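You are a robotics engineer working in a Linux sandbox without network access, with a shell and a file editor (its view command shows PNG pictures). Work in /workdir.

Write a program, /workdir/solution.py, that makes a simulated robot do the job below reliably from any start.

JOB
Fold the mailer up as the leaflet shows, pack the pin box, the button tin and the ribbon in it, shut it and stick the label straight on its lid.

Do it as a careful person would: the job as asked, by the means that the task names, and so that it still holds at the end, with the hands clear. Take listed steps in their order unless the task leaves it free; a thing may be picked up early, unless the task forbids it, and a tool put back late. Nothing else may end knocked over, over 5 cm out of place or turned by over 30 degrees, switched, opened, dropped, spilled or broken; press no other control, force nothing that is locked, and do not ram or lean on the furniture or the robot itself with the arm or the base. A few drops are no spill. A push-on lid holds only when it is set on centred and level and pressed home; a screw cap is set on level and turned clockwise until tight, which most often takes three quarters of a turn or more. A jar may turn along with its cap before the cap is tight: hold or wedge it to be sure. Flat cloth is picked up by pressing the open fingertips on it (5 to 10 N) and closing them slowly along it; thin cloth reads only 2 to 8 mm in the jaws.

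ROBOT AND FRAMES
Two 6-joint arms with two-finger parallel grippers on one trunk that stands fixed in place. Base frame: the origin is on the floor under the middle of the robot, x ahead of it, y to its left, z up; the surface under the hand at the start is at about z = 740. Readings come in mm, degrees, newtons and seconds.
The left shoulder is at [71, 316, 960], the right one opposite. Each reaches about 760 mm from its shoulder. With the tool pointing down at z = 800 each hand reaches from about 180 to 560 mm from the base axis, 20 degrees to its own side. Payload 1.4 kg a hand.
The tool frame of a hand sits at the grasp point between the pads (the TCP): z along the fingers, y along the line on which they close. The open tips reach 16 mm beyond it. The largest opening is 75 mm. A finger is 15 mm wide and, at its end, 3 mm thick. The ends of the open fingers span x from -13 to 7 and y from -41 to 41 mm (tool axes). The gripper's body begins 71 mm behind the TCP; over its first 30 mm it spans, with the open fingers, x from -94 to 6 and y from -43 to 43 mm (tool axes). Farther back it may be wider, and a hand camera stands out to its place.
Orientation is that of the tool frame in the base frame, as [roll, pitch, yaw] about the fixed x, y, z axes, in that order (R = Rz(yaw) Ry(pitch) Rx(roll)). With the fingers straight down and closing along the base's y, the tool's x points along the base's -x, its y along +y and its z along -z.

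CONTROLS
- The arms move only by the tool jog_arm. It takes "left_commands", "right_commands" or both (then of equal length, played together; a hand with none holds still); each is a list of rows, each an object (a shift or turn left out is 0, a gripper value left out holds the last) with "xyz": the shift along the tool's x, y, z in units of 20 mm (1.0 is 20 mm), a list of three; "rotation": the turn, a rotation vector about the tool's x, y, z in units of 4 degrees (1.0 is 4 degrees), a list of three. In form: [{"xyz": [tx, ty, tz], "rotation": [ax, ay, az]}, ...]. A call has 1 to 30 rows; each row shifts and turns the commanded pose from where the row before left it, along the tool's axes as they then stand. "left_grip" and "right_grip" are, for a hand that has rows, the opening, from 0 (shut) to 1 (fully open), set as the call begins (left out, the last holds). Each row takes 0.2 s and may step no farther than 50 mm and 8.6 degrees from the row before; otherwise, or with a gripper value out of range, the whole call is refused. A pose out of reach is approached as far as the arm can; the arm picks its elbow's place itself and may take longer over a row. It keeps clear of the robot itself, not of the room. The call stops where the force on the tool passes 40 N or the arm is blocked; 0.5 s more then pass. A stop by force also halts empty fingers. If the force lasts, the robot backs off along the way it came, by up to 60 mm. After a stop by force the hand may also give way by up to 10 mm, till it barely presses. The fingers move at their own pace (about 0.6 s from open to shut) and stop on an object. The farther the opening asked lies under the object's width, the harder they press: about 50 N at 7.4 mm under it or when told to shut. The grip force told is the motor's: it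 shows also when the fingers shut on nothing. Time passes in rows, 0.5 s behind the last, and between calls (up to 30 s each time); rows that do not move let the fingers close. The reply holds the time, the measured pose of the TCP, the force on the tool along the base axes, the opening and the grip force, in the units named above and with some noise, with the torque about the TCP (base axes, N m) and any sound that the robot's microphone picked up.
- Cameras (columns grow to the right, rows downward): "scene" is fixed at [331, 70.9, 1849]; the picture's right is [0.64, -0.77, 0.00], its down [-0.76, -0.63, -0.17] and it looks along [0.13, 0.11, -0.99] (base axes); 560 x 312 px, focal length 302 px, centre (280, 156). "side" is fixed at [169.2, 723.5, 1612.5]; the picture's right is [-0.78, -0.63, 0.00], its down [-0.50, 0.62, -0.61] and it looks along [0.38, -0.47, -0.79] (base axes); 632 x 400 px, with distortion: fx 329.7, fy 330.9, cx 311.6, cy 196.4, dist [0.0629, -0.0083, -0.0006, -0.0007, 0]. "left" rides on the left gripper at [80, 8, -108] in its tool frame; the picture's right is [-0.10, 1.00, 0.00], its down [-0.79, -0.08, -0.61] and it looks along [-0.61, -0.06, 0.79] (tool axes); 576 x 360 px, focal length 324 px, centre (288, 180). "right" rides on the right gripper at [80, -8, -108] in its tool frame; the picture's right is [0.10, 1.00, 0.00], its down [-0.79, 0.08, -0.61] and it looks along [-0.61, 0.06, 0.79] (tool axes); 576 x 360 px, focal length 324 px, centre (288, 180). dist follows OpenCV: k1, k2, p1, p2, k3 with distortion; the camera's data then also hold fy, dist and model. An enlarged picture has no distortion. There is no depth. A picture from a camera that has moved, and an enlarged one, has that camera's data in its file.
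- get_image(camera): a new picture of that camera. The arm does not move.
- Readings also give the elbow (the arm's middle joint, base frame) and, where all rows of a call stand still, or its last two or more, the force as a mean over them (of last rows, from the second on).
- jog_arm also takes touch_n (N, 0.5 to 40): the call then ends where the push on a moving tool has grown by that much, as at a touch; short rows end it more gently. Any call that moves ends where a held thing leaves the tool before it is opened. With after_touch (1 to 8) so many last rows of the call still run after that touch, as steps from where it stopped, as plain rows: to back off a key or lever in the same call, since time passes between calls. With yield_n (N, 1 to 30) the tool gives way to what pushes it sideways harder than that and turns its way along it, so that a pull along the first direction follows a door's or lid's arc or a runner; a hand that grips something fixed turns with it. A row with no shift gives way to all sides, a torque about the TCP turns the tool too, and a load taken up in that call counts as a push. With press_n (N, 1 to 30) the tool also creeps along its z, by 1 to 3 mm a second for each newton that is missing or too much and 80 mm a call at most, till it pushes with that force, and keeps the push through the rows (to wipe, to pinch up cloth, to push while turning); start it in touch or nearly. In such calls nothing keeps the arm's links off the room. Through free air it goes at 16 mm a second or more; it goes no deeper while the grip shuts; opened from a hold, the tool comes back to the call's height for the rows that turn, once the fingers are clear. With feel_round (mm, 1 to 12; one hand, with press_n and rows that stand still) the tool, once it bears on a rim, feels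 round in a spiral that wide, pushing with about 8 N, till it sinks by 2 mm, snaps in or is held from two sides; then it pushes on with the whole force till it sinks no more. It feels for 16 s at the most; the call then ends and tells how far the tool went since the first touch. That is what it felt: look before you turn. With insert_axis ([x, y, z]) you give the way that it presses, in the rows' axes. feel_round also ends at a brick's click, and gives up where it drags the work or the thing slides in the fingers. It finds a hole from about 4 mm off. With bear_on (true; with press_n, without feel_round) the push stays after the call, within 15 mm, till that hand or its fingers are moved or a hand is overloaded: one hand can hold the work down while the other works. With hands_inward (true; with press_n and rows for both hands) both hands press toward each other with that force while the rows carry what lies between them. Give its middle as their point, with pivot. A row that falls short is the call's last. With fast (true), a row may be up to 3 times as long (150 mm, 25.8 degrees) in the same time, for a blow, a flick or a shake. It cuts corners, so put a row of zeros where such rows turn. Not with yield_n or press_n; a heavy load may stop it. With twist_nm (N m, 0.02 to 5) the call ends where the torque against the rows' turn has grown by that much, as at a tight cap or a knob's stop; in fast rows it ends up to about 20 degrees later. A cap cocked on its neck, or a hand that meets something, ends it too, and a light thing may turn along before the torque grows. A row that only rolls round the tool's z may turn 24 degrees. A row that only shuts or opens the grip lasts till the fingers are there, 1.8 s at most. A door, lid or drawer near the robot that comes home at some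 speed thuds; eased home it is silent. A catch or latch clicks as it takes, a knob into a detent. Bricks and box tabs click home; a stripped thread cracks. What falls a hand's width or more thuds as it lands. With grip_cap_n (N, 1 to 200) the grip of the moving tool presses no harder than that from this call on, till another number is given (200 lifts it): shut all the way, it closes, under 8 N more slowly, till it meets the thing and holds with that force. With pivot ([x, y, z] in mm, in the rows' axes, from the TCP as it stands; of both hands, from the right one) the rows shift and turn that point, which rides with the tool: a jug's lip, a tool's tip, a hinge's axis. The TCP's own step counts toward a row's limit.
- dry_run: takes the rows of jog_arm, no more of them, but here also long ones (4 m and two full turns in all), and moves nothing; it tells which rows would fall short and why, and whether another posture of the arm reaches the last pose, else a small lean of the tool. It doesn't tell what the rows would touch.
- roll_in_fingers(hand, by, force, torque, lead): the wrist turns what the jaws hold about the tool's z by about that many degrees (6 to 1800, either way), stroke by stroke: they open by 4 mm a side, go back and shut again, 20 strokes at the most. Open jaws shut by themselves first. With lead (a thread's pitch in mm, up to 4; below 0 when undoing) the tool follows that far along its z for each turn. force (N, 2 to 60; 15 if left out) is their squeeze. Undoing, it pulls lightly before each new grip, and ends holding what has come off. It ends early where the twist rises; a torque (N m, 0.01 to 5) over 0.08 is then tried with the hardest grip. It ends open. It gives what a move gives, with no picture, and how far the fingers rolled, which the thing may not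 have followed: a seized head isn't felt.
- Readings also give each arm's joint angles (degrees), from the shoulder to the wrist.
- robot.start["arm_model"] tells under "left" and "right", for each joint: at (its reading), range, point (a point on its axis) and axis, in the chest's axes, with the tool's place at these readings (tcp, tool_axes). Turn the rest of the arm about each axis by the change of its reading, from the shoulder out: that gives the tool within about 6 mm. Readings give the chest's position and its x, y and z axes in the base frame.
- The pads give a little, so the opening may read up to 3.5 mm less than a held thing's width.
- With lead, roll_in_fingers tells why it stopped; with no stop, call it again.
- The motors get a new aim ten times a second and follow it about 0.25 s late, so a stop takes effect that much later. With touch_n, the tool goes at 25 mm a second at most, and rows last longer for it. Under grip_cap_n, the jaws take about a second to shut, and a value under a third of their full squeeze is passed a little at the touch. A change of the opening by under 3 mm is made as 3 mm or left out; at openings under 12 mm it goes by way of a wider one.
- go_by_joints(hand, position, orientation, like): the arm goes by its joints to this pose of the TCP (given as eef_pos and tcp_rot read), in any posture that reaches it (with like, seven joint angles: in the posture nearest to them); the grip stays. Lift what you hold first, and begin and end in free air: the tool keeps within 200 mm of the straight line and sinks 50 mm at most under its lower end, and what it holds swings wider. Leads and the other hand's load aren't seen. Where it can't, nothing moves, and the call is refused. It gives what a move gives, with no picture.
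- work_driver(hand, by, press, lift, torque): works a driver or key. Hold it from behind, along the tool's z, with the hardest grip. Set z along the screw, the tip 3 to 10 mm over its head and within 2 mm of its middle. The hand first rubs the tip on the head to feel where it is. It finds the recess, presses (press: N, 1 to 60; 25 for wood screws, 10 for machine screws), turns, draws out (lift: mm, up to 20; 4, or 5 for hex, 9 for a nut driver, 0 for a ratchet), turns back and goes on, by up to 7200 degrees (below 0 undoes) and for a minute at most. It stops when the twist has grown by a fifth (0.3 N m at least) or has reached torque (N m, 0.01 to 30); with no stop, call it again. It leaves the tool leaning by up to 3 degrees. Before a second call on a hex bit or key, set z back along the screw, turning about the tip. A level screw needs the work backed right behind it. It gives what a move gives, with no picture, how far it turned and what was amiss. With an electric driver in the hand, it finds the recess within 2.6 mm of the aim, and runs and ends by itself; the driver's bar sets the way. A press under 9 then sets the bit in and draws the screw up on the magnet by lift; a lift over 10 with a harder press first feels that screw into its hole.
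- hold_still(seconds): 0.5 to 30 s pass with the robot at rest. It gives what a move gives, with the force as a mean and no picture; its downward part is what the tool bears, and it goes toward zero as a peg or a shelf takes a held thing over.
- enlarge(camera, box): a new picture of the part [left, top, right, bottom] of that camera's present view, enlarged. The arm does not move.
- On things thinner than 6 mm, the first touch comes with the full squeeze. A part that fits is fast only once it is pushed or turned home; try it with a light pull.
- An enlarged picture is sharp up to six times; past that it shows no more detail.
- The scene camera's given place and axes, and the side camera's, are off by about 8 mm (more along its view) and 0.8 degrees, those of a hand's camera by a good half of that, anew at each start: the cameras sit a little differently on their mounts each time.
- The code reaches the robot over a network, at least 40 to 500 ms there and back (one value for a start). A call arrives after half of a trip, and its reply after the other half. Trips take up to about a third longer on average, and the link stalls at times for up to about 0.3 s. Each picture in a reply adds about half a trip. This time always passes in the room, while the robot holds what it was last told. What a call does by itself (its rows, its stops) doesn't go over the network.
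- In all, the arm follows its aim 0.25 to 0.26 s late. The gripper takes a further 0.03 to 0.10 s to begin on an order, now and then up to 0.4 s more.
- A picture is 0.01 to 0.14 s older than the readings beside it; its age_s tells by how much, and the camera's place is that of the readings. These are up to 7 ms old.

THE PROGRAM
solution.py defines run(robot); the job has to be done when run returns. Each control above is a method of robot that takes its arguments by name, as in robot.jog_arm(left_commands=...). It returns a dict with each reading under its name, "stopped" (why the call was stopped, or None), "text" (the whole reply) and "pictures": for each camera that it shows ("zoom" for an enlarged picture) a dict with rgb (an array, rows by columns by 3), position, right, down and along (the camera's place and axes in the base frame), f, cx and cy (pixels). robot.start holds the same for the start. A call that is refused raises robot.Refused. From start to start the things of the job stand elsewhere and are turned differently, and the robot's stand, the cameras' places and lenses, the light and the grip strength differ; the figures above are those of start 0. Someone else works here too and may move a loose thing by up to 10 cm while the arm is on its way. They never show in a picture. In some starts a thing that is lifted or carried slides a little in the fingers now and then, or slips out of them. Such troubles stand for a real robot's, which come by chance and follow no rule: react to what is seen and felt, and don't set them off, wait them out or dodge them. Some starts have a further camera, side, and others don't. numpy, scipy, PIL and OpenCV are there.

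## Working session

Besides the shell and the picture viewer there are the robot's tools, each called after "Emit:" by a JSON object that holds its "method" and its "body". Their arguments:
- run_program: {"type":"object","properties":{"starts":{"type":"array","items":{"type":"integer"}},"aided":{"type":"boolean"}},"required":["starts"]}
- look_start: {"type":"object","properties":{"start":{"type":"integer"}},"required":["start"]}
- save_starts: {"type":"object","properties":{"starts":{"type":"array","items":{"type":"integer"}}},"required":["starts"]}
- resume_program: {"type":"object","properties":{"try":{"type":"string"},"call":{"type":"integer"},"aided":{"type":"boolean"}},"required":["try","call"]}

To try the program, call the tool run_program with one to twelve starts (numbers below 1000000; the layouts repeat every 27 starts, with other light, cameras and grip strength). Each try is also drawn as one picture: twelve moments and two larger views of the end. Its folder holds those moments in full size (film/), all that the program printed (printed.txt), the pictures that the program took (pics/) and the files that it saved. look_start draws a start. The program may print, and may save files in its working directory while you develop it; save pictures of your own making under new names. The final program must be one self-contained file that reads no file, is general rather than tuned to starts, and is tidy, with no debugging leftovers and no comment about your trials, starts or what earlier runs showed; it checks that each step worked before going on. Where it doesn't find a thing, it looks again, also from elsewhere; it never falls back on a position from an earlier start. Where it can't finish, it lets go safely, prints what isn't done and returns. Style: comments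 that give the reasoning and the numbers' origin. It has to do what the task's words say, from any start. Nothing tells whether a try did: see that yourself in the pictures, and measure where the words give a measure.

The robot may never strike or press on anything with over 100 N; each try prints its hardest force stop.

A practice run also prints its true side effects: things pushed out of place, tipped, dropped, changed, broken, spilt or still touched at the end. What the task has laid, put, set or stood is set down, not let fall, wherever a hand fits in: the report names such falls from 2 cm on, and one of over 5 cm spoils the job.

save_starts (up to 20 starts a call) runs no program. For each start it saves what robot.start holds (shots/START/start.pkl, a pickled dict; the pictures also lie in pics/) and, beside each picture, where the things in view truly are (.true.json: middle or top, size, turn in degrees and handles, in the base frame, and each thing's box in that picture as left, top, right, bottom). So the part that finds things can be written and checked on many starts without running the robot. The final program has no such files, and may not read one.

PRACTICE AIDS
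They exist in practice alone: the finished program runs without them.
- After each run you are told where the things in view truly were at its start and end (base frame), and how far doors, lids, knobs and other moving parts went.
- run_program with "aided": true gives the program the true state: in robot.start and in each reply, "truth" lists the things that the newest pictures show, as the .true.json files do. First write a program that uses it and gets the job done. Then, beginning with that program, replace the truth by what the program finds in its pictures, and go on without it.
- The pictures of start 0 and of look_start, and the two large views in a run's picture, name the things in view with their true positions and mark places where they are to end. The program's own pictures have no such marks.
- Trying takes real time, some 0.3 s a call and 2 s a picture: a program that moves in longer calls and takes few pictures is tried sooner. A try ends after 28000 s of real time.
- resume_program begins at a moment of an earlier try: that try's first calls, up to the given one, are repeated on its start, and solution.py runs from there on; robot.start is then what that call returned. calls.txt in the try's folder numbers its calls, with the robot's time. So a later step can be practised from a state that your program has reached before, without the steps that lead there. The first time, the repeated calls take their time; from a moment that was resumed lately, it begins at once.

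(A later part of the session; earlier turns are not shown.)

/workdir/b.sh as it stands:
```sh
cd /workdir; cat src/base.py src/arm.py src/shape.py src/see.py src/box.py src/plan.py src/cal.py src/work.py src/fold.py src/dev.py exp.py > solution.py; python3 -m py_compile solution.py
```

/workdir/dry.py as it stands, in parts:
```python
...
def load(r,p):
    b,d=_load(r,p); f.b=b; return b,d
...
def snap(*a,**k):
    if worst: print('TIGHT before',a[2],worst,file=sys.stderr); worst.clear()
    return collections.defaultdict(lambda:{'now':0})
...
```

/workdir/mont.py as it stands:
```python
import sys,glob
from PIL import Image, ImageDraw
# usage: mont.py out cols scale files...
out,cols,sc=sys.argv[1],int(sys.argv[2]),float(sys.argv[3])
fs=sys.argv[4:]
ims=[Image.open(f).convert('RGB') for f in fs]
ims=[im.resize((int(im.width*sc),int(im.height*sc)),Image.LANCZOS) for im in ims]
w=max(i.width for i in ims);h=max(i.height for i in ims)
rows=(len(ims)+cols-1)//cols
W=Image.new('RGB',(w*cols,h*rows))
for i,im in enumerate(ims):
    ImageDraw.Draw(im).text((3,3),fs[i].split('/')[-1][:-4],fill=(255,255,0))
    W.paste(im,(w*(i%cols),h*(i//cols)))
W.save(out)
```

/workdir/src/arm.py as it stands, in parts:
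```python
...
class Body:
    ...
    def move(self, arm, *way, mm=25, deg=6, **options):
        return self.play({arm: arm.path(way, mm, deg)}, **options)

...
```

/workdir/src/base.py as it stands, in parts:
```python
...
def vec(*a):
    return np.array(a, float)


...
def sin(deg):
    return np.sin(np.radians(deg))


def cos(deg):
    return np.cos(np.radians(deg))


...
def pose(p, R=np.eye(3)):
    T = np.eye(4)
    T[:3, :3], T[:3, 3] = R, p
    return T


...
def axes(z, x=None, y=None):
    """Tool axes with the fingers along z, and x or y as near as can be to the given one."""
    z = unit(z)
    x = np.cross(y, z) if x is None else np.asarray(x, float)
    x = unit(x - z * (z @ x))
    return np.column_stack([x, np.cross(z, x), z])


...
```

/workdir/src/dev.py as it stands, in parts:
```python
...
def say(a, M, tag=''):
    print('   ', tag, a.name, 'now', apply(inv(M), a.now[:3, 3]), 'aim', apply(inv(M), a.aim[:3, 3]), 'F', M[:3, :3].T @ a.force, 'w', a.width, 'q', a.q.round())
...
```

```bash
cd /workdir && cat src/shape.py src/see.py src/box.py src/plan.py src/cal.py src/dev.py
```

```text
# ---------------------------------------------------------------------------------------------- room that an arm takes
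# Measured from pictures of one hand taken by the other. Tool axes, from the fingertips, in mm.

FINGER_BACK = vec(0, 24, 44, 55, 68)        # distance behind the tip,
FINGER_HEEL = vec(-6, -26, -48, -62, -94)   # where its sloping edge lies there (the straight one is at x = 6),
FINGER_THICK = vec(3, 6.5, 12, 16, 22)      # and how thick it is
PLATE = np.array([[x, y, z] for x in (-94, -44, 6) for y in (-43, 0, 43) for z in (-87, -104)])
LENS = vec(85, 0, -133)
AXLE = vec(-44, 0, -133)                    # the last joint's axis, where the camera's stalk sits on it
WRIST = vec(-44, 0, -182)


def outside(*beyond):
    """Distance from a solid, given how far points lie beyond each of its faces; below zero inside."""
    b = np.array(beyond)
    return np.sqrt((np.maximum(b, 0) ** 2).sum(0)) + np.minimum(b.max(0), 0)


class Shape:
    """An arm in one posture: wedges for the fingers, a slab for their rails and balls for the rest."""

    def __init__(self, arm, q, width):
        T, _, joint = arm.chain.joints(q + arm.offset)
        self.T, self.width = T @ pose(TIP * Z), width
        lens, axle, wrist = apply(self.T, [LENS - 8 * arm.side * Y, AXLE, WRIST])
        runs = [(lens, lens, 1, 17), (axle, lens, 8, 7), (axle, wrist, 3, 33), (joint[4], 1.35 * joint[4] - 0.35 * wrist, 2, 39),
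                (joint[3], joint[3], 1, 44), (joint[3], joint[2], 7, 36), (joint[2], joint[1], 5, 42)]
        self.balls = np.vstack([np.linspace(a, b, n) for a, b, n, _ in runs])
        self.radii = np.concatenate([np.full(n, r) for _, _, n, r in runs])

    def corners(self):
        fingers = [np.c_[x + 0 * FINGER_BACK, s * (self.width / 2 + FINGER_THICK), -FINGER_BACK] for x in (FINGER_HEEL, 6) for s in (1, -1)]
        return apply(self.T, np.vstack(fingers + [PLATE]))

    def from_fingers(self, pts):
        x, y, z = apply(inv(self.T), pts).T
        y = np.abs(y) - self.width / 2
        return outside(np.maximum(-y, y - np.interp(-z, FINGER_BACK, FINGER_THICK)), np.maximum(z, -87 - z),
                       np.maximum(x - 6, 0.65 * (np.interp(-z, FINGER_BACK, FINGER_HEEL) - x)))

    def from_rest(self, pts):
        x, y, z = apply(inv(self.T), pts).T
        balls = np.sqrt(np.maximum((pts ** 2).sum(1)[:, None] + (self.balls ** 2).sum(1) - 2 * pts @ self.balls.T, 0)) - self.radii
        return np.minimum(outside(np.abs(x + 44) - 50, np.abs(y) - 43, np.abs(z + 95.5) - 8.5), balls.min(1))

    def points(self):
        corners = self.corners()
        return np.vstack([corners, self.balls]), np.r_[np.zeros(len(corners)), self.radii]

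    def from_arm(self, other):
        return min((np.minimum(a.from_fingers(pts), a.from_rest(pts)) - radii).min()
                   for a, (pts, radii) in ((self, other.points()), (other, self.points())))

    def from_trunk(self):
        """The trunk's front and top, as found with dry runs."""
        pts, radii = self.points()
        return (outside(pts[:, 0] - 170, pts[:, 2] - 865) - radii).min()


# ---------------------------------------------------------------------------------------------- pictures

TABLE = 740.0
CARD = 3.0


class Picture:
    def __init__(self, data):
        self.rgb, self.f, self.centre = data['rgb'], data['f'], vec(data['cx'], data['cy'])
        R = Rot.from_matrix(np.column_stack([data['right'], data['down'], data['along']])).as_matrix()
        self.T = pose(data['position'], R)
        self.size = vec(*self.rgb.shape[1::-1])

    def pixels(self, pts):
        p = apply(inv(self.T), pts)
        return self.centre + self.f * p[..., :2] / np.maximum(p[..., 2:], 1)

    def rays(self, px):
        px = np.asarray(px, float)
        return np.concatenate([(px - self.centre) / self.f, np.ones(px.shape[:-1] + (1,))], -1)

    def on_level(self, px, z):
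        d = self.rays(px) @ self.T[:3, :3].T
        return self.T[:3, 3] + d * (z - self.T[2, 3]) / np.minimum(d[..., 2:], -0.02)

    def tealness(self):
        """Over 0.2 on the card, under -0.1 on the wood, in light and in shadow."""
        im = cv2.GaussianBlur(self.rgb.astype(np.float32), (0, 0), 0.7)
        return ((im[..., 1] + im[..., 2]) / 2 - im[..., 0]) / (im.mean(2) + 15), im

    def card_edges(self):
        """Points (to a fraction of a pixel) where card borders on wood: there the red is half way up."""
        t, im = self.tealness()
        k = np.ones((5, 5), np.uint8)
        near = (cv2.dilate(np.uint8(t > 0.2), k) & cv2.dilate(np.uint8((t < -0.05) & (im.mean(2) > 70)), k)) > 0
        hi, lo = cv2.dilate(im[..., 0], k), cv2.erode(im[..., 0], k)
        s, out = im[..., 0] - (hi + lo) / 2, []
        for dy, dx in ((0, 1), (1, 0)):
            cut = np.s_[:s.shape[0] - dy, :s.shape[1] - dx]
            a, b = s[cut], s[dy:, dx:]
            y, x = np.nonzero((a * b < 0) & near[cut] & (np.abs(a - b) > 0.12 * (hi - lo)[cut]))
            w = a[y, x] / (a[y, x] - b[y, x])
            out.append(np.c_[x + dx * w + 0.5, y + dy * w + 0.5])
        return np.vstack(out)


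# ---------------------------------------------------------------------------------------------- the blank
# The mailer's frame: origin on the table under the middle of the floor panel, x (u) to the right along the long
# side, y (v) toward the lid, z up. The cut was measured from pictures of the flat blank, in mm.

def quarter(cu, cv, r, a0, a1):
    return [(cu + r * cos(a), cv + r * sin(a)) for a in np.linspace(a0, a1, 7)]


def mirrored(half):
    return half + [(-u, v) for u, v in half[::-1]]


EAR = [(90.5, 52.3), (131, 52.9), (134.6, 56.6), (134.6, 92.2), (110, 106.6), (90.5, 107.9)]
WING = [(82.6, 112.8), (97.7, 116.6), (109.3, 124), (122.6, 137.3), (133.8, 152.8), (133.8, 179.7), (82.6, 197.4)]
FLAP = [(77.3, 205)] + quarter(55.3, 237, 22, 0, 90)
FRONT = quarter(0, -110, 10, 90, 0) + [(90.5, -110)]
SIDE = [(90.5, 49.6), (155, 50.4), (155, 46.3), (220.2, 43.2)]
OUTLINE = mirrored(FRONT + [(u, -v) for u, v in EAR[::-1] + SIDE] + SIDE[::-1] + EAR + [(90.5, 110.5), (82.6, 110.5)]
                   + WING + [(82.6, 205)] + FLAP)
SLOT = [(84.3, -11), (89.3, -11), (89.3, 11), (84.3, 11)]


class Blank:
    """Signed distance from the flat blank's outline, and fits of pictures to it."""
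    FINE, CORNER = 3, vec(320, 200)

    def __init__(self):
        mask = np.zeros((560 * self.FINE, 640 * self.FINE), np.uint8)
        for shape, value in ((OUTLINE, 1), (SLOT, 0), ([(-u, v) for u, v in SLOT], 0)):
            cv2.fillPoly(mask, [np.int32((np.array(shape) + self.CORNER) * self.FINE * 16 + 0.5)], value, shift=4)
        inside, outside = (cv2.distanceTransform(m, cv2.DIST_L2, cv2.DIST_MASK_PRECISE) for m in (mask, 1 - mask))
        self.field = cv2.GaussianBlur(outside - inside + 0.5, (0, 0), 1) / self.FINE

    def distance(self, pts):
        return ndimage.map_coordinates(self.field, ((pts[:, :2] + self.CORNER) * self.FINE).T[::-1], output=float, order=1, mode='nearest')

    def misfit(self, camera, rays):
        """How far edge rays pass the outline (of the card's top or bottom face), in mm as seen from 250 mm."""
        d, o = rays @ camera[:3, :3].T, camera[:3, 3]
        reach = [(z - o[2]) / np.minimum(d[:, 2:], -0.05) for z in (CARD, 0)]
        return np.minimum(*[self.distance(o + d * t) for t in reach]) * 250 / reach[0][:, 0]

    def find(self, pic):
        """The blank's pose from a picture that shows most of it, and the share of edge points that agree."""
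        n, parts, stats, _ = cv2.connectedComponentsWithStats(np.uint8(pic.tealness()[0] > 0.2))
        edges = pic.card_edges()
        if n < 2 or len(edges) < 50:
            return None, 0
        card = np.uint8(parts == 1 + np.argmax(stats[1:, 4]))
        edges = edges[cv2.dilate(card, np.ones((7, 7), np.uint8))[tuple(np.int32(edges).T[::-1])] > 0]
        pts = pic.on_level(edges, TABLE + CARD)[::max(1, len(edges) // 400)]
        middle = pic.on_level(np.argwhere(card)[::5, ::-1] + 0.5, TABLE + CARD).mean(0)
        best = None
        for yaw in range(0, 360, 20):
            x = np.r_[(middle - turn(Z, yaw) @ vec(0, 55, 0))[:2], yaw]      # the area's middle is at v = 55
            for scale in (15, 3):
                fit = least_squares(lambda x: self.distance(apply(inv(on_table(*x)), pts)), x, loss='cauchy', f_scale=scale, max_nfev=20)
                x = fit.x
            if best is None or fit.cost < best.cost:
                best = fit
        return on_table(*best.x), np.mean(np.abs(best.fun) < 4)

    def place_camera(self, camera, rays):
        """The camera pose (in the mailer's frame) near the given one that fits best, and the share that agrees."""
        x = np.zeros(6)
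        for scale in (12, 4, 1.5, 0.5):
            x = least_squares(lambda x: np.r_[self.misfit(camera @ nudge(x), rays), x * vec(1, 1, 1, 3, 3, 3) * scale / 40],
                              x, loss='cauchy', f_scale=scale, x_scale=[4, 4, 4, 1, 1, 1], max_nfev=25).x
        return camera @ nudge(x), np.abs(self.misfit(camera @ nudge(x), rays)) < 1


def on_table(x, y, yaw):
    return pose(vec(x, y, TABLE), turn(Z, yaw))


# ---------------------------------------------------------------------------------------------- calibration

TIP_CORNERS = np.array([[5.3, -39, 15.5], [5.3, 39, 15.5]])     # of the open fingers, toward the camera; tool axes


def fingertips(pics, mount):
    """Where the two open fingertips show. They alone stay dark in all pictures of a hand."""
    green = np.percentile([p.rgb[..., 1] for p in pics], 80, axis=0).astype(np.float32)
    c = apply(inv(mount), TIP_CORNERS)
    out = []
    for x, y in np.int32(pics[0].centre + pics[0].f * c[:, :2] / c[:, 2:]):
        cut = cv2.resize(green[y - 40:y + 50, x - 45:x + 45], None, fx=4, fy=4, interpolation=cv2.INTER_CUBIC)
        level = (np.percentile(cut, 2) + np.median(cut[:80])) / 2
        n, parts, stats, _ = cv2.connectedComponentsWithStats(np.uint8(cut < level))
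        if n < 2:
            return None
        rows, cols = np.nonzero(parts == 1 + np.argmax(stats[1:, 4]))
        top = rows < rows.min() + 8
        out.append([x - 45 + (cols[top].mean() + 0.5) / 4, y - 40 + (rows[top].mean() + 0.5) / 4])
    return np.array(out)


def adjust(blank, views, M):
    """Fit the blank's pose and each arm's motor zeros and camera mount to views {arm: pictures of the flat blank}."""
    seen, tips = {}, {}
    for arm, pics in views.items():
        tips[arm], seen[arm] = fingertips(pics, arm.mount), []
        for pic in pics:
            rays = pic.rays(pic.card_edges())
            rays = rays[::max(1, len(rays) // 350)]
            if len(rays) < 100:
                continue
            camera, good = blank.place_camera(inv(M) @ pic.T, rays)
            if good.mean() > 0.6:
                # What the view tells about its camera's pose, as a weight; play in the joints limits it.
                J = np.array([blank.misfit(camera @ nudge(e), rays[good]) - blank.misfit(camera @ nudge(-e), rays[good])
                              for e in 0.1 * np.eye(6)]).T / 0.2 / 0.6
                spread = np.linalg.inv(J.T @ J + 1e-4 * np.eye(6)) + np.diag(vec(0.5, 0.5, 0.5, 0.12, 0.12, 0.12) ** 2)
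                seen[arm].append((pic.q + FLEX * arm.chain.weight(pic.q), inv(camera), np.linalg.cholesky(np.linalg.inv(spread)).T))
        if len(seen[arm]) < 4:
            return None
    # Expected sizes of the errors, from the robot's description: motor zeros in degrees, then the mount.
    usual = vec(1, 0.7, 0.7, 1, 2.5, 1.5, 5, 5, 8, 0.5, 0.5, 0.5)

    def unpack(x):
        return M @ pose([x[0], x[1], 0], turn(Z, x[2])), x[3:].reshape(-1, 12) * usual

    def residuals(x):
        blank_pose, errors = unpack(x)
        out = [x[3:]]
        for (arm, views_of_arm), e in zip(seen.items(), errors):
            mount = arm.mount @ nudge(e[6:])
            for q, camera, weight in views_of_arm:
                D = camera @ inv(blank_pose) @ arm.chain.fk(q + e[:6]) @ mount
                out.append(weight @ np.r_[D[:3, 3], np.degrees(cv2.Rodrigues(D[:3, :3])[0].ravel())])
            if tips[arm] is not None:
                c, pic = apply(inv(mount), TIP_CORNERS), views[arm][0]
                out.append((pic.centre + pic.f * c[:, :2] / c[:, 2:] - tips[arm]).ravel() / 0.4)
        return np.concatenate(out)

    fit = least_squares(residuals, np.zeros(3 + 12 * len(seen)))
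    fit = least_squares(residuals, fit.x, loss='soft_l1', f_scale=2.5)
    M, errors = unpack(fit.x)
    return M, errors, np.sqrt(np.mean(fit.fun ** 2))


# ---------------------------------------------------------------------------------------------- the mailer

def rectangle(u0, u1, v0, v1):
    return [(u0, v0), (u1, v0), (u1, v1), (u0, v1)]


class Panel:
    """A stiff piece of the blank. It hangs on its parent by a crease that lies `at` mm along `out`."""

    def __init__(self, parent, out, at, shape):
        self.parent, self.out, self.at = parent, out, at
        self.hinge, self.axis = at * out + CARD / 2 * Z, np.cross(out, Z)
        self.shape = np.c_[shape, np.full(len(shape), CARD / 2)]
        self.length = np.ptp(self.shape @ self.axis)
        rim = [np.linspace(a, b, int(np.linalg.norm(b - a) / 5) + 1, endpoint=False) for a, b in zip(self.shape, np.roll(self.shape, -1, 0))]
        lo, hi = self.shape.min(0), self.shape.max(0)
        grid = [(u, v, CARD / 2) for u in np.arange(lo[0] + 6, hi[0], 8) for v in np.arange(lo[1] + 6, hi[1], 8)
                if cv2.pointPolygonTest(np.float32(shape), (u, v), True) > 3]
        self.points = np.vstack(rim + [np.reshape(grid, (-1, 3))])


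def cut_panels():
    panels = {'floor': Panel(None, Y, 0, rectangle(-93.3, 93.3, -49, 49)),
              'front wall': Panel('floor', -Y, 49, mirrored(FRONT[1:] + [(90.5, -49)])),
              'back wall': Panel('floor', Y, 49, rectangle(-90.5, 90.5, 49, 110.3)),
              'lid': Panel('back wall', Y, 110, rectangle(-82.6, 82.6, 110, 205)),
              'tuck flap': Panel('lid', Y, 205, mirrored(FLAP))}
    for name, s in (('right', 1), ('left', -1)):
        for part, parent, at, shape in (('front ear', 'front wall', 90, np.array(EAR) * [1, -1]), ('back ear', 'back wall', 90, EAR),
                                        ('lid wing', 'lid', 82.2, WING), ('outer wall', 'floor', 93.3, rectangle(93.3, 154.2, -50, 50)),
                                        ('wall top', name + ' outer wall', 154.2, rectangle(154.2, 161.2, -46.2, 46.2)),
                                        ('inner wall', name + ' wall top', 161.2, [(161.2, -46), (220.2, -43.2), (220.2, 43.2), (161.2, 46)])):
            panels[f'{name} {part}'] = Panel(parent, s * X, at, np.array(shape) * [s, 1])
    return panels


PANELS = cut_panels()


class Mailer:
    """Where the mailer stands (M) and how far each crease is folded, in degrees."""

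    def __init__(self, M, angles=None):
        self.M, self.angles = M, dict(dict.fromkeys(PANELS, 0.0), **(angles or {}))
        self.frames = {}
        for name, panel in PANELS.items():
            self.frames[name] = self.frames[panel.parent] @ about(panel.hinge, panel.axis, self.angles[name]) if panel.parent else M

    def folded(self, angles):
        return Mailer(self.M, {**self.angles, **angles})

    def points(self, names):
        return np.vstack([np.empty((0, 3))] + [apply(self.frames[n], PANELS[n].points) for n in names])


# ---------------------------------------------------------------------------------------------- keeping clear

class Space:
    """What one arm has to keep clear of. Its fingers, but nothing else of it, may meet the panels named in touch."""

    def __init__(self, arm, other, things, mailer=None, touch=()):
        self.arm, self.other, self.things = arm, other, things
        self.card = mailer.points([n for n in PANELS if n not in touch]) if mailer else np.empty((0, 3))
        self.touched = mailer.points(touch) if mailer else self.card

    def margins(self, q, width):
        """Room to spare in mm, beyond what the errors of each kind of obstacle call for."""
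        shape = Shape(self.arm, q, width)
        pts, radii = shape.points()
        above = pts[:, 2] - radii - TABLE
        high = np.linalg.norm(pts - shape.T[:3, 3], axis=1) > 65
        out = {'trunk': shape.from_trunk() - 3, 'arm': shape.from_arm(self.other) - 8, 'table': min(above[high].min() - 6, above.min() + 4)}
        if len(self.things):
            out['things'] = min(shape.from_fingers(self.things).min(), shape.from_rest(self.things).min()) - 10
        if len(self.card):
            out['card'] = min(shape.from_fingers(self.card).min() - 1, shape.from_rest(self.card).min() - 4)
        if len(self.touched):
            out['touched'] = shape.from_rest(self.touched).min() - 2
        return out

    def spare(self, q, width):
        return min(self.margins(q, width).values())

    def route(self, goal, width):
        """Motor angles from the arm's aim to the goal: two random trees are grown till they meet, then cut short."""
        arm, start, rng = self.arm, self.arm.aim_q, np.random.default_rng(0)
        ends = [(q, min(self.spare(q, width), WIDE_BERTH) - 2) for q in (start, goal)]

        def free(a, b):
            n = int(sweep(b - a) / 12) + 1
            for i in rng.permutation(n):
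                q = a + (b - a) * (i + 1) / n
                if self.spare(q, width) < min([WIDE_BERTH] + [spare + 0.08 * sweep(q - end) for end, spare in ends]):
                    return False
            return True

        trees, way = ([[start]], [[goal]]), [start, goal] if free(start, goal) else None
        for attempt in range(1500):
            if way:
                break
            mine, theirs = trees[attempt % 2], trees[1 - attempt % 2]
            # Less of the second and third joints lifts the hand, and above the work there is mostly room.
            wish = start + (goal - start) * rng.uniform() + rng.normal(vec(0, -12, -8, 0, 0, 0), vec(20, 15, 20, 25, 25, 30))
            wish = np.clip(wish, arm.chain.lo + 4, arm.chain.hi - 4)
            branch = min(mine, key=lambda b: sweep(wish - b[-1]))
            q = branch[-1] + (wish - branch[-1]) * min(1, rng.uniform(30, 160) / sweep(wish - branch[-1]))
            if free(branch[-1], q):
                mine.append(branch + [q])
                link = min(theirs, key=lambda b: sweep(q - b[-1]))
                if free(q, link[-1]):
                    way = (mine[-1] + link[::-1])[::-1 if attempt % 2 else 1]
        if not way:
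            raise Trouble(f'the {arm.name} arm finds no clear way')
        rows, i = [], 0
        while i < len(way) - 1:
            j = next(j for j in range(len(way) - 1, i, -1) if j == i + 1 or free(way[i], way[j]))
            n = int(max(sweep(way[j] - way[i]) / 36, np.abs(way[j] - way[i])[[0, 3, 4, 5]].sum() / 9)) + 1
            rows += list(np.linspace(way[i], way[j], n + 1)[1:])
            i = j
        return rows


WIDE_BERTH = 16


def sweep(dq):
    """About how far the hand moves, in mm, when the joints turn by dq."""
    return np.linalg.norm(dq * vec(7, 7, 6, 4.5, 3.3, 2.2))


def rest_pose(arm):
    """High and to its own side, where the arm hides little of the table."""
    return pose(vec(200, -arm.side * 470, 1000), axes(-Z, x=-X))


def rest(body, *arms):
    for arm in arms:
        body.rise(arm, 170)
    body.play({arm: body.swing(arm, rest_pose(arm)) for arm in arms})


HAND = np.array([[95, 0, -135], [-98, 65, -62], [-98, -65, -62], [6, 65, -62], [6, -65, -62], [0, 41, 0], [0, -41, 0]])


def view_poses(arm, M, count):
    """Poses over the blank that show much of its outline, with the joints as unlike as can be."""
    rng, found = np.random.default_rng(0), []
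    for _ in range(4000):
        T = pose(apply(M, rng.uniform([-130, -110, 80], [130, 110, 170])),
                 turn(Z, rng.uniform(-180, 180)) @ turn(np.r_[rng.normal(size=2), 0], rng.uniform(0, 48)) @ axes(-Z, x=-X))
        eye, sight = apply(T, [80, 0, -124]), T[:3, :3] @ vec(-0.45, 0, 0.89)
        hit = apply(inv(M), eye + sight * (TABLE - eye[2]) / sight[2])
        if sight[2] > -0.6 or np.hypot(hit[0], hit[1] - 40) > 100 or eye[2] < TABLE + 210 or apply(T, HAND[:5])[:, 2].min() < 860:
            continue
        q, left = arm.solve(T)
        if left < 0.5 and arm.room(q) > 6:
            found.append((q, T))
            if len(found) == 80:
                break
    if len(found) < count:
        raise Trouble(f'the {arm.name} hand cannot get a view of the blank')
    qs = np.array([q for q, _ in found]) / vec(15, 15, 25, 20, 20, 60)
    chosen = [0]
    while len(chosen) < count:
        chosen.append(np.argmax(np.linalg.norm(qs[:, None] - qs[chosen], axis=2).min(1)))
    return [found[i][1] for i in sorted(chosen, key=lambda i: qs[i, 5])]


def calibrate(body, blank):
    """The readings are degrees off, the scene camera by centimetres. The flat blank is a known target for both."""
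    rest(body, *body.arms)
    M, share = blank.find(body.look('scene'))
    views = {}
    for arm in body.arms:
        views[arm] = []
        for T in view_poses(arm, M, 9):
            body.fly(arm, T)
            body.wait()
            views[arm].append(body.look(arm.name))
        rest(body, arm)
    M, errors, rms = adjust(blank, views, M)
    for arm, e in zip(views, errors):
        arm.offset, arm.mount = arm.offset + e[:6], arm.mount @ nudge(e[6:])
    print('calibrated', M[:2, 3].round(1), round(heading(M[:, 0]), 1), round(rms, 2), errors.round(1))
    return M

import pickle, os, sys
DIGITS = 0
np.set_printoptions(suppress=True, precision=1, linewidth=200)
class Counting:
    def __init__(self, robot): self.r, self.n, self.start, self.Refused = robot, 0, robot.start, robot.Refused
    def __getattr__(self, k):
        f = getattr(self.r, k)
        def g(**kw):
            self.n += 1
            self.last = f(**kw)
            if k in ('jog_arm', 'hold_still', 'go_by_joints'):
                for l in self.last['text'].splitlines():
                    if not (l.startswith(('time', 'chest', 'stops so')) or 'joints allow' in l or any(l.split(':')[0].endswith(e) for e in ('eef_pos', 'tcp_rot', 'force', 'moment', 'width', 'angles', 'elbow'))): print(f'   ({self.n})', l[:250])
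            return self.last
        return g
def save(body, tag, **kw):
    r = body.robot; body.wait(); body.robot = None
    pickle.dump(dict(body=body.__dict__ and {k: v for k, v in body.__dict__.items() if k not in ('left', 'right', 'arms')}, left=body.left.__dict__ | {'chain': body.left.chain.__dict__}, right=body.right.__dict__ | {'chain': body.right.chain.__dict__}, n=r.n, start=r.start, **kw), open(f'{tag}.pkl', 'wb'))
    body.robot = r
    print('SAVED', tag, 'call', r.n)
def load(robot, path):
    d = pickle.load(open(path, 'rb'))
    r = Counting(robot); r.n = d['n']; r.start = d['start']
    body = Body(r); body.__dict__.update(d['body']); body.robot = r
    for a in body.arms:
        ch = a.chain; ch.__dict__.update(d[a.name]['chain']); a.__dict__.update(d[a.name]); a.chain = ch
    return body, d
SHORT = {'front wall': 'F', 'back wall': 'B', 'lid': 'LID', 'tuck flap': 'T', 'right front ear': 'rfe', 'left front ear': 'lfe', 'right back ear': 'rbe', 'left back ear': 'lbe', 'right outer wall': 'RO', 'left outer wall': 'LO', 'right wall top': 'RT', 'left wall top': 'LT', 'right inner wall': 'RI', 'left inner wall': 'LI', 'right lid wing': 'rw', 'left lid wing': 'lw'}
def snap(body, M, tag='', at=(0, 30, 30), size=170, cams=('side',)):
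    r = body.robot; seen = {}; ns = []
    for cam in cams:
        if cam in ('left', 'right'):
            rep = r.get_image(camera=cam)
        else:
            pic = Picture(r.start['pictures'][cam]); p = apply(M, at)
            c = pic.pixels(p); s = size * pic.f / np.linalg.norm(p - pic.T[:3, 3]); k = pic.size[0] / pic.size[1]
            rep = r.enlarge(camera=cam, box=[int(v) for v in np.clip([c[0] - s * k, c[1] - s, c[0] + s * k, c[1] + s], 0, np.tile(pic.size, 2))])
        ns.append(r.n)
        for p in rep.get('pictures', {}).values(): cv2.imwrite(f's{ns[0]:03d}_{cam}.jpg', p['rgb'][..., ::-1])
        for t in rep.get('truth', []): seen[t['name']] = t
    s = ' '.join(f"{v}={seen['mailer ' + k]['now']:.{DIGITS}f}" for k, v in SHORT.items() if 'mailer ' + k in seen and abs(seen['mailer ' + k]['now']) >= .5)
    if 'mailer' in seen:
        m = seen['mailer']; e = apply(inv(M), m['centre']); s += f" | M {e[0]:.0f} {e[1]:.0f} {m['yaw'] - heading(M[:, 0]):.0f}" + (f" tilt {m['tilt']}" if m['tilt'] else '')
    print(f'[{ns[0]}] {tag}: {s}', body.heard); body.heard = ''
    return seen
def say(a, M, tag=''):
    print('   ', tag, a.name, 'now', apply(inv(M), a.now[:3, 3]), 'aim', apply(inv(M), a.aim[:3, 3]), 'F', M[:3, :3].T @ a.force, 'w', a.width, 'q', a.q.round())
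def true_M(seen):
    a, b = [seen[k] for k in seen if k == 'mailer'][0], None
    return on_table(a['centre'][0], a['centre'][1], a['yaw'])
```

```bash
cd /workdir && cat dry.py v.py lib.py exp.py; ls runs | tail -5
```

```text
import sys,io,contextlib,os
src=open('/workdir/solution.py').read(); exec(compile(src,'solution.py','exec'))
import pickle
os.makedirs('/tmp/dry',exist_ok=True); os.chdir('/tmp/dry')
class Fake:
    Refused=Exception
    def __init__(s): s.start=None; s.b=None; s.T={}
    def rep(s):
        r={'stopped':None,'text':'','time':0}
        for a in s.b.arms:
            T=a.chain.fk(a.aim_q);a.wanted=a.aim_q;n=a.name
            r.update({n+'_eef_pos':T[:3,3],n+'_tcp_rot':Rot.from_matrix(T[:3,:3]).as_euler('xyz',degrees=True),n+'_joint angles':np.insert(a.aim_q,2,0),n+'_force':np.zeros(3),n+'_moment':np.zeros(3),n+'_width':a.grip*75})
        return r
    def jog_arm(s,**k): return s.rep()
    def hold_still(s,**k): return s.rep()
    def enlarge(s,**k): return {}
    def get_image(s,**k): return {}
f=Fake(); _load=load
_row=Arm.row; worst={}
def row(a,q):
    S=Shape(a,q[:6],a.grip*75); o=f.b.other(a); p,r=S.points()
    for k,v in (('trunk',S.from_trunk()),('arm',S.from_arm(Shape(o,o.aim_q,o.grip*75))),('table',(p[:,2]-r)[np.linalg.norm(p-S.T[:3,3],axis=1)>55].min()-TABLE)):
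        if v<4: worst[k]=min(worst.get(k,99),round(v))
    return _row(a,q)
Arm.row=row
def load(r,p):
    b,d=_load(r,p); f.b=b; return b,d
import collections
def snap(*a,**k):
    if worst: print('TIGHT before',a[2],worst,file=sys.stderr); worst.clear()
    return collections.defaultdict(lambda:{'now':0})
if len(sys.argv)>1: run(f)
else:
    with contextlib.redirect_stdout(io.StringIO()): run(f)
print('dry ok')
# python3 v.py RUN(prefix or 'last') cams(comma) cols scale n1 n2 ...  -> m1.png
import sys,glob,os,subprocess
run,cams,cols,scale,*ns=sys.argv[1:]
d=sorted(glob.glob('/workdir/runs/*'))[-1] if run=='last' else sorted(glob.glob(f'/workdir/runs/{run}*'))[0]
fs=[]
for c in cams.split(','):
    fs+= [f for n in ns for f in glob.glob(f'{d}/s{int(n):03d}_{c}.jpg')] if ns else sorted(glob.glob(f'{d}/s*_{c}.jpg'))
if os.path.exists('/workdir/m1.png'): os.remove('/workdir/m1.png')
subprocess.run(['python3','/workdir/mont.py','/workdir/m1.png',cols,scale]+fs); print(len(fs))
import re
_s=open('/workdir/solution.py').read()
exec(compile(_s,'solution.py','exec'))
def run(robot):
    body, d = load(robot, '/workdir/runs/026_start2/a.pkl'); M = d['M']; L, R = body.arms
    P = lambda p, Rm: M @ pose(p, Rm)
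    U = M[:3, 0]; V = M[:3, 1]
    sn = lambda t: snap(body, M, t, at=(150, 0, 30), size=100, cams=('side',))
    def at(th, r, tilt=15, v=-20, half=None, dz=0):
        half = R.grip * 37.5
        Rr = axes(vec(-sin(tilt), 0, -cos(tilt)), x=-Y)
        return P(vec(93.3 + r * cos(th) + 1.5 * sin(th), v, 1.5 + r * sin(th) - 1.5 * cos(th) + dz) + half * vec(-cos(tilt), 0, sin(tilt)), Rr)
    last = 15
    tl = lambda t: np.interp(t, [0, 30, 90, 150], [62, 62, 40, 40])
    for th, hold in ((95, 0), (95, 0), (95, 5), (95, 15), (95, 30), (95, 90), (125, 0), (125, 30), (125, 60)):
        body.move(R, *[at(t, 50, tl(t)) for t in np.arange(last, th + 1, 10)], mm=15)
        while hold > 0: body.wait(min(30, hold)); hold -= 30
        s = sn(f'at {th}')
        last = th - 70
        body.move(R, *[at(t, 50, tl(t)) for t in np.arange(th, last - 1, -14)], mm=15)
        sn('released')
    body.wait(30); body.wait(30); sn('60s')
DIGITS = 1
024_start2
025_start2
026_start2
027_start2
028_start2
```

View /workdir/start0/pics/000_side.png

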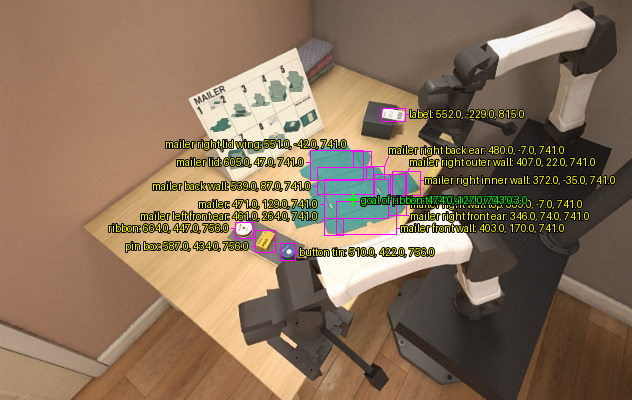

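```bash
cd /workdir && python3 -c "
import json,glob
f=sorted(glob.glob('shots/2/**/*.true.json',recursive=True));print(f)
d=json.load(open(f[-1]))
for t in (d if isinstance(d,list) else d['things'])[:7]: print(t)
"
touch src/work.py src/fold.py
cat > exp.py <<'E'
def run(robot):
    body, d = load(robot, '/workdir/runs/026_start2/a.pkl'); M = d['M']; L, R = body.arms
    for a in body.arms: a.wanted = a.aim_q
    P = lambda p, Rm: M @ pose(p, Rm)
    sn = lambda t: snap(body, M, t, at=(100, 0, 30), size=120, cams=('side',))
    def at(th, r, tilt=15, v=-20, half=None, dz=0):
        half = R.grip * 37.5
        Rr = axes(vec(-sin(tilt), 0, -cos(tilt)), x=-Y)
        return P(vec(93.3 + r * cos(th) + 1.5 * sin(th), v, 1.5 + r * sin(th) - 1.5 * cos(th) + dz) + half * vec(-cos(tilt), 0, sin(tilt)), Rr)
    say(L, M); say(R, M)
    tl = lambda t: np.interp(t, [0, 30, 90, 150], [62, 62, 40, 40])
    body.move(R, *[at(t, 50, tl(t)) for t in np.arange(15, 96, 10)], mm=15)
    sn('95')
DIGITS = 1
E
sh b.sh; python3 dry.py v
```

```text
['shots/2/pics/000_left.true.json', 'shots/2/pics/000_right.true.json', 'shots/2/pics/000_scene.true.json', 'shots/2/pics/000_side.true.json']
{'name': 'mailer', 'centre': [342.0, -5.0, 741.0], 'size': [186.0, 98.0, 3.0], 'yaw': -86.0, 'tilt': 0, 'foot_top_z': [740.0, 743.0], 'box': [303, 174, 361, 231]}
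{'name': 'pin box', 'centre': [394.0, 351.0, 756.0], 'size': [56.0, 36.0, 16.0], 'yaw': 142.0, 'tilt': 0, 'foot_top_z': [748.0, 764.0], 'box': [347, 305, 376, 330]}
{'name': 'mailer inside', 'top': [346.0, -5.0, 743.0], 'size': [142.0, 71.0], 'yaw': -86.0}
{'name': 'button tin', 'centre': [448.0, 407.0, 756.0], 'size': [45.0, 45.0, 16.0], 'yaw': 124.0, 'tilt': 0, 'foot_top_z': [748.0, 764.0], 'box': [337, 337, 359, 361]}
{'name': 'ribbon', 'centre': [339.0, 294.0, 756.0], 'size': [48.0, 48.0, 16.0], 'yaw': 156.0, 'tilt': 0, 'foot_top_z': [748.0, 764.0], 'box': [363, 278, 385, 300]}
{'name': 'label', 'centre': [576.0, -270.0, 815.0], 'size': [55.0, 80.0, 0.0], 'yaw': -113.0, 'tilt': 0, 'foot_top_z': [815.0, 816.0], 'box': [216, 131, 245, 145]}
{'name': 'mailer front wall', 'centre': [263.0, -11.0, 741.0], 'moves': 'turns', 'axis': [-0.07, 1.0, 0.0], 'pivot': [293.0, -9.0, 741.0], 'now': 0.0, 'shut_open': [90.0, 0.0], 'box': [334, 170, 379, 219]}
     left now [-15.7  -6.3  -1.4] aim [-10.1  -0.1   6. ] F [-6.1 -4.6 32.8] w 74.9 q [ 39.  34. 121.   1.  66. -41.]
     right now [127.6 -20.5  37. ] aim [125.7 -20.   41.1] F [ 4.1  2.4 -2.6] w 74.9 q [  0.  44. 118.  24.  25.  -5.]
dry ok
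```

```bash
cd /workdir && ls runs/026_start2 | head -30; for r in 022 023 024 025 026; do f=$(ls runs/${r}_start2/*.py 2>/dev/null | head -1); echo $r $f; done; tail -3 runs/026_start2/calls.txt | cut -c1-200
```

```text
a.pkl
calls.txt
film
film.png
pics
printed.txt
s101_right.jpg
s101_side.jpg
s104_right.jpg
s104_side.jpg
s107_right.jpg
s107_side.jpg
solution.py
022 runs/022_start2/solution.py
023 runs/023_start2/solution.py
024 runs/024_start2/solution.py
025 runs/025_start2/solution.py
026 runs/026_start2/solution.py
107 191.6 s enlarge
108 192.0 s get_image
109 193.5 s hold_still
```

```bash
cd /workdir && for r in 015 020; do sed -n '/^def run/,$p' runs/${r}_start2/solution.py; cut -c1-170 runs/${r}_start2/printed.txt | head -30; done
```

```text
def run(robot):
    body, d = load(robot, '/workdir/runs/008_start2/cal.pkl'); M = d['M']; L, R = body.arms
    P = lambda p, Rm: M @ pose(p, Rm)
    U = M[:3, 0]; V = M[:3, 1]
    sn = lambda t: snap(body, M, t, at=(40, -60, 30), size=80, cams=('side',))
    Rr = axes(vec(0, sin(2.5), -cos(2.5)), x=X)
    body.set_grip(R, 72)
    T = P((40, -78.5, 1.5), Rr)
    body.fly(R, shifted(T, 60 * Z)); body.move(R, shifted(T, 8 * Z)); body.settle(R)
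    body.move(R, T, mm=4); body.press(R, -12 * Z); say(R, M); sn('down')
    R.grip = 55 / 75
    body.play({R: [R.aim_q] * 4}, grip_cap_n=8); say(R, M); sn('shut')
    T = P((40, -110 + R.width / 2, 1.5), Rr)
    H = apply(M, (0, -110 + R.width + 2, 3))
    body.move(R, *[about(H, -U, th) @ T for th in range(5, 41, 5)], deg=5); say(R, M); sn('arc')
    body.set_grip(R, 75); sn('open')
    body.press(R, 0 * Z); body.shift(R, -20 * R.aim[:3, 2]); sn('away')
    Rv = axes(-Z, x=X)
    T = P((40, -78, 3), Rv)
    body.move(R, shifted(T, 60 * Z)); body.move(R, T, mm=10); body.press(R, -8 * Z); sn('down')
    R.grip = 0
    body.play({R: [R.aim_q] * 2}, grip_cap_n=4); say(R, M); sn('shut')
    w = R.width
    body.move(R, *[about(apply(M, (0, -44, 3)), -U, th) @ T for th in range(5, 31, 5)], deg=5); say(R, M); sn('arc')
    body.set_grip(R, 75); sn('open')
    body.press(R, 0 * Z); body.shift(R, -70 * R.aim[:3, 2]); sn('away')
    save(body, 'a', M=M)
     right now [ 38.3 -80.8   0.7] aim [ 40.1 -78.6   1.5] F [ 1.4  1.2 15.1] w 71.9 q [ 55.  35. 114.  30.  88. -38.]
[72] down:  | M [342.0, -5.0, 741.0] -86 tilt 0 
     right now [ 39.1 -80.5   0.4] aim [ 40.1 -78.6   1.5] F [ 1.1 -2.  16. ] w 63.4 q [ 55.  35. 114.  30.  88. -38.]
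[74] shut:  | M [341.0, -5.0, 742.0] -86 tilt 0 
     right now [ 40.4 -68.7  17.9] aim [ 40.  -71.4  23.5] F [-0.  -2.7 11.5] w 54.5 q [ 42.  62.  68.  81.  66. -58.]
[76] arc: F=7 | M [340.0, -5.0, 742.0] -86 tilt 0 
[78] open: F=7 | M [340.0, -5.0, 742.0] -86 tilt 0 
[81] away: F=7 | M [340.0, -5.0, 742.0] -86 tilt 0 
[85] down: F=7 | M [340.0, -5.0, 741.0] -86 tilt 0 
     right now [ 39.8 -77.5   1.8] aim [ 40.1 -78.    3. ] F [ 0.9 -2.1 11.7] w 69.0 q [ 54.  36. 112.  33.  87. -38.]
[87] shut: F=7 | M [340.0, -5.0, 741.0] -86 tilt 0 
     right now [ 39.6 -67.9  11.7] aim [ 40.  -73.5  20. ] F [ 1.9 -4.3  7.8] w 36.0 q [ 44.  56.  79.  69.  69. -54.]
[89] arc: F=8 | M [338.0, -5.0, 742.0] -86 tilt 0 
[91] open: F=8 | M [339.0, -6.0, 742.0] -86 tilt 0 
[94] away: F=8 | M [343.0, -5.0, 742.0] -85 tilt 0 
SAVED a call 95
def run(robot):
    body, d = load(robot, '/workdir/runs/008_start2/cal.pkl'); M = d['M']; L, R = body.arms
    out = []
    C = pose(vec(330, 260, 1010), axes(vec(0, -1, -.12), y=-Z))
    best = None
    for roll in (0, 90, 180, -90):
        T = C @ pose(0 * Z, turn(Z, roll)) @ inv(L.mount) @ pose(16 * Z)
        q, left = L.solve(T); print(roll, left)
        if left < 1 and best is None: best = T
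    body.fly(L, best)
    for w, Rm in ((75, axes(-Z, x=-X)), (75, axes(-Z, x=-Y)), (0, axes(-Z, x=-Y)), (0, axes(-Z, x=vec(.7, -.7, 0))), (75, axes(vec(.8, 0, -.6), x=-Y)), (75, axes(vec(0, .9, -.3), x=-X))):
        body.set_grip(R, w); body.fly(R, pose(vec(350, -110, 860), Rm)); body.wait()
        pic = body.look('left')
        if pic: out.append((pic.__dict__, R.q + R.bend(R.q), R.width))
    pickle.dump(out, open('hand.pkl', 'wb'))
0 113.57504044599173
90 75.80088476522492
180 0.00881520944266704
-90 1.5609730076166564
```

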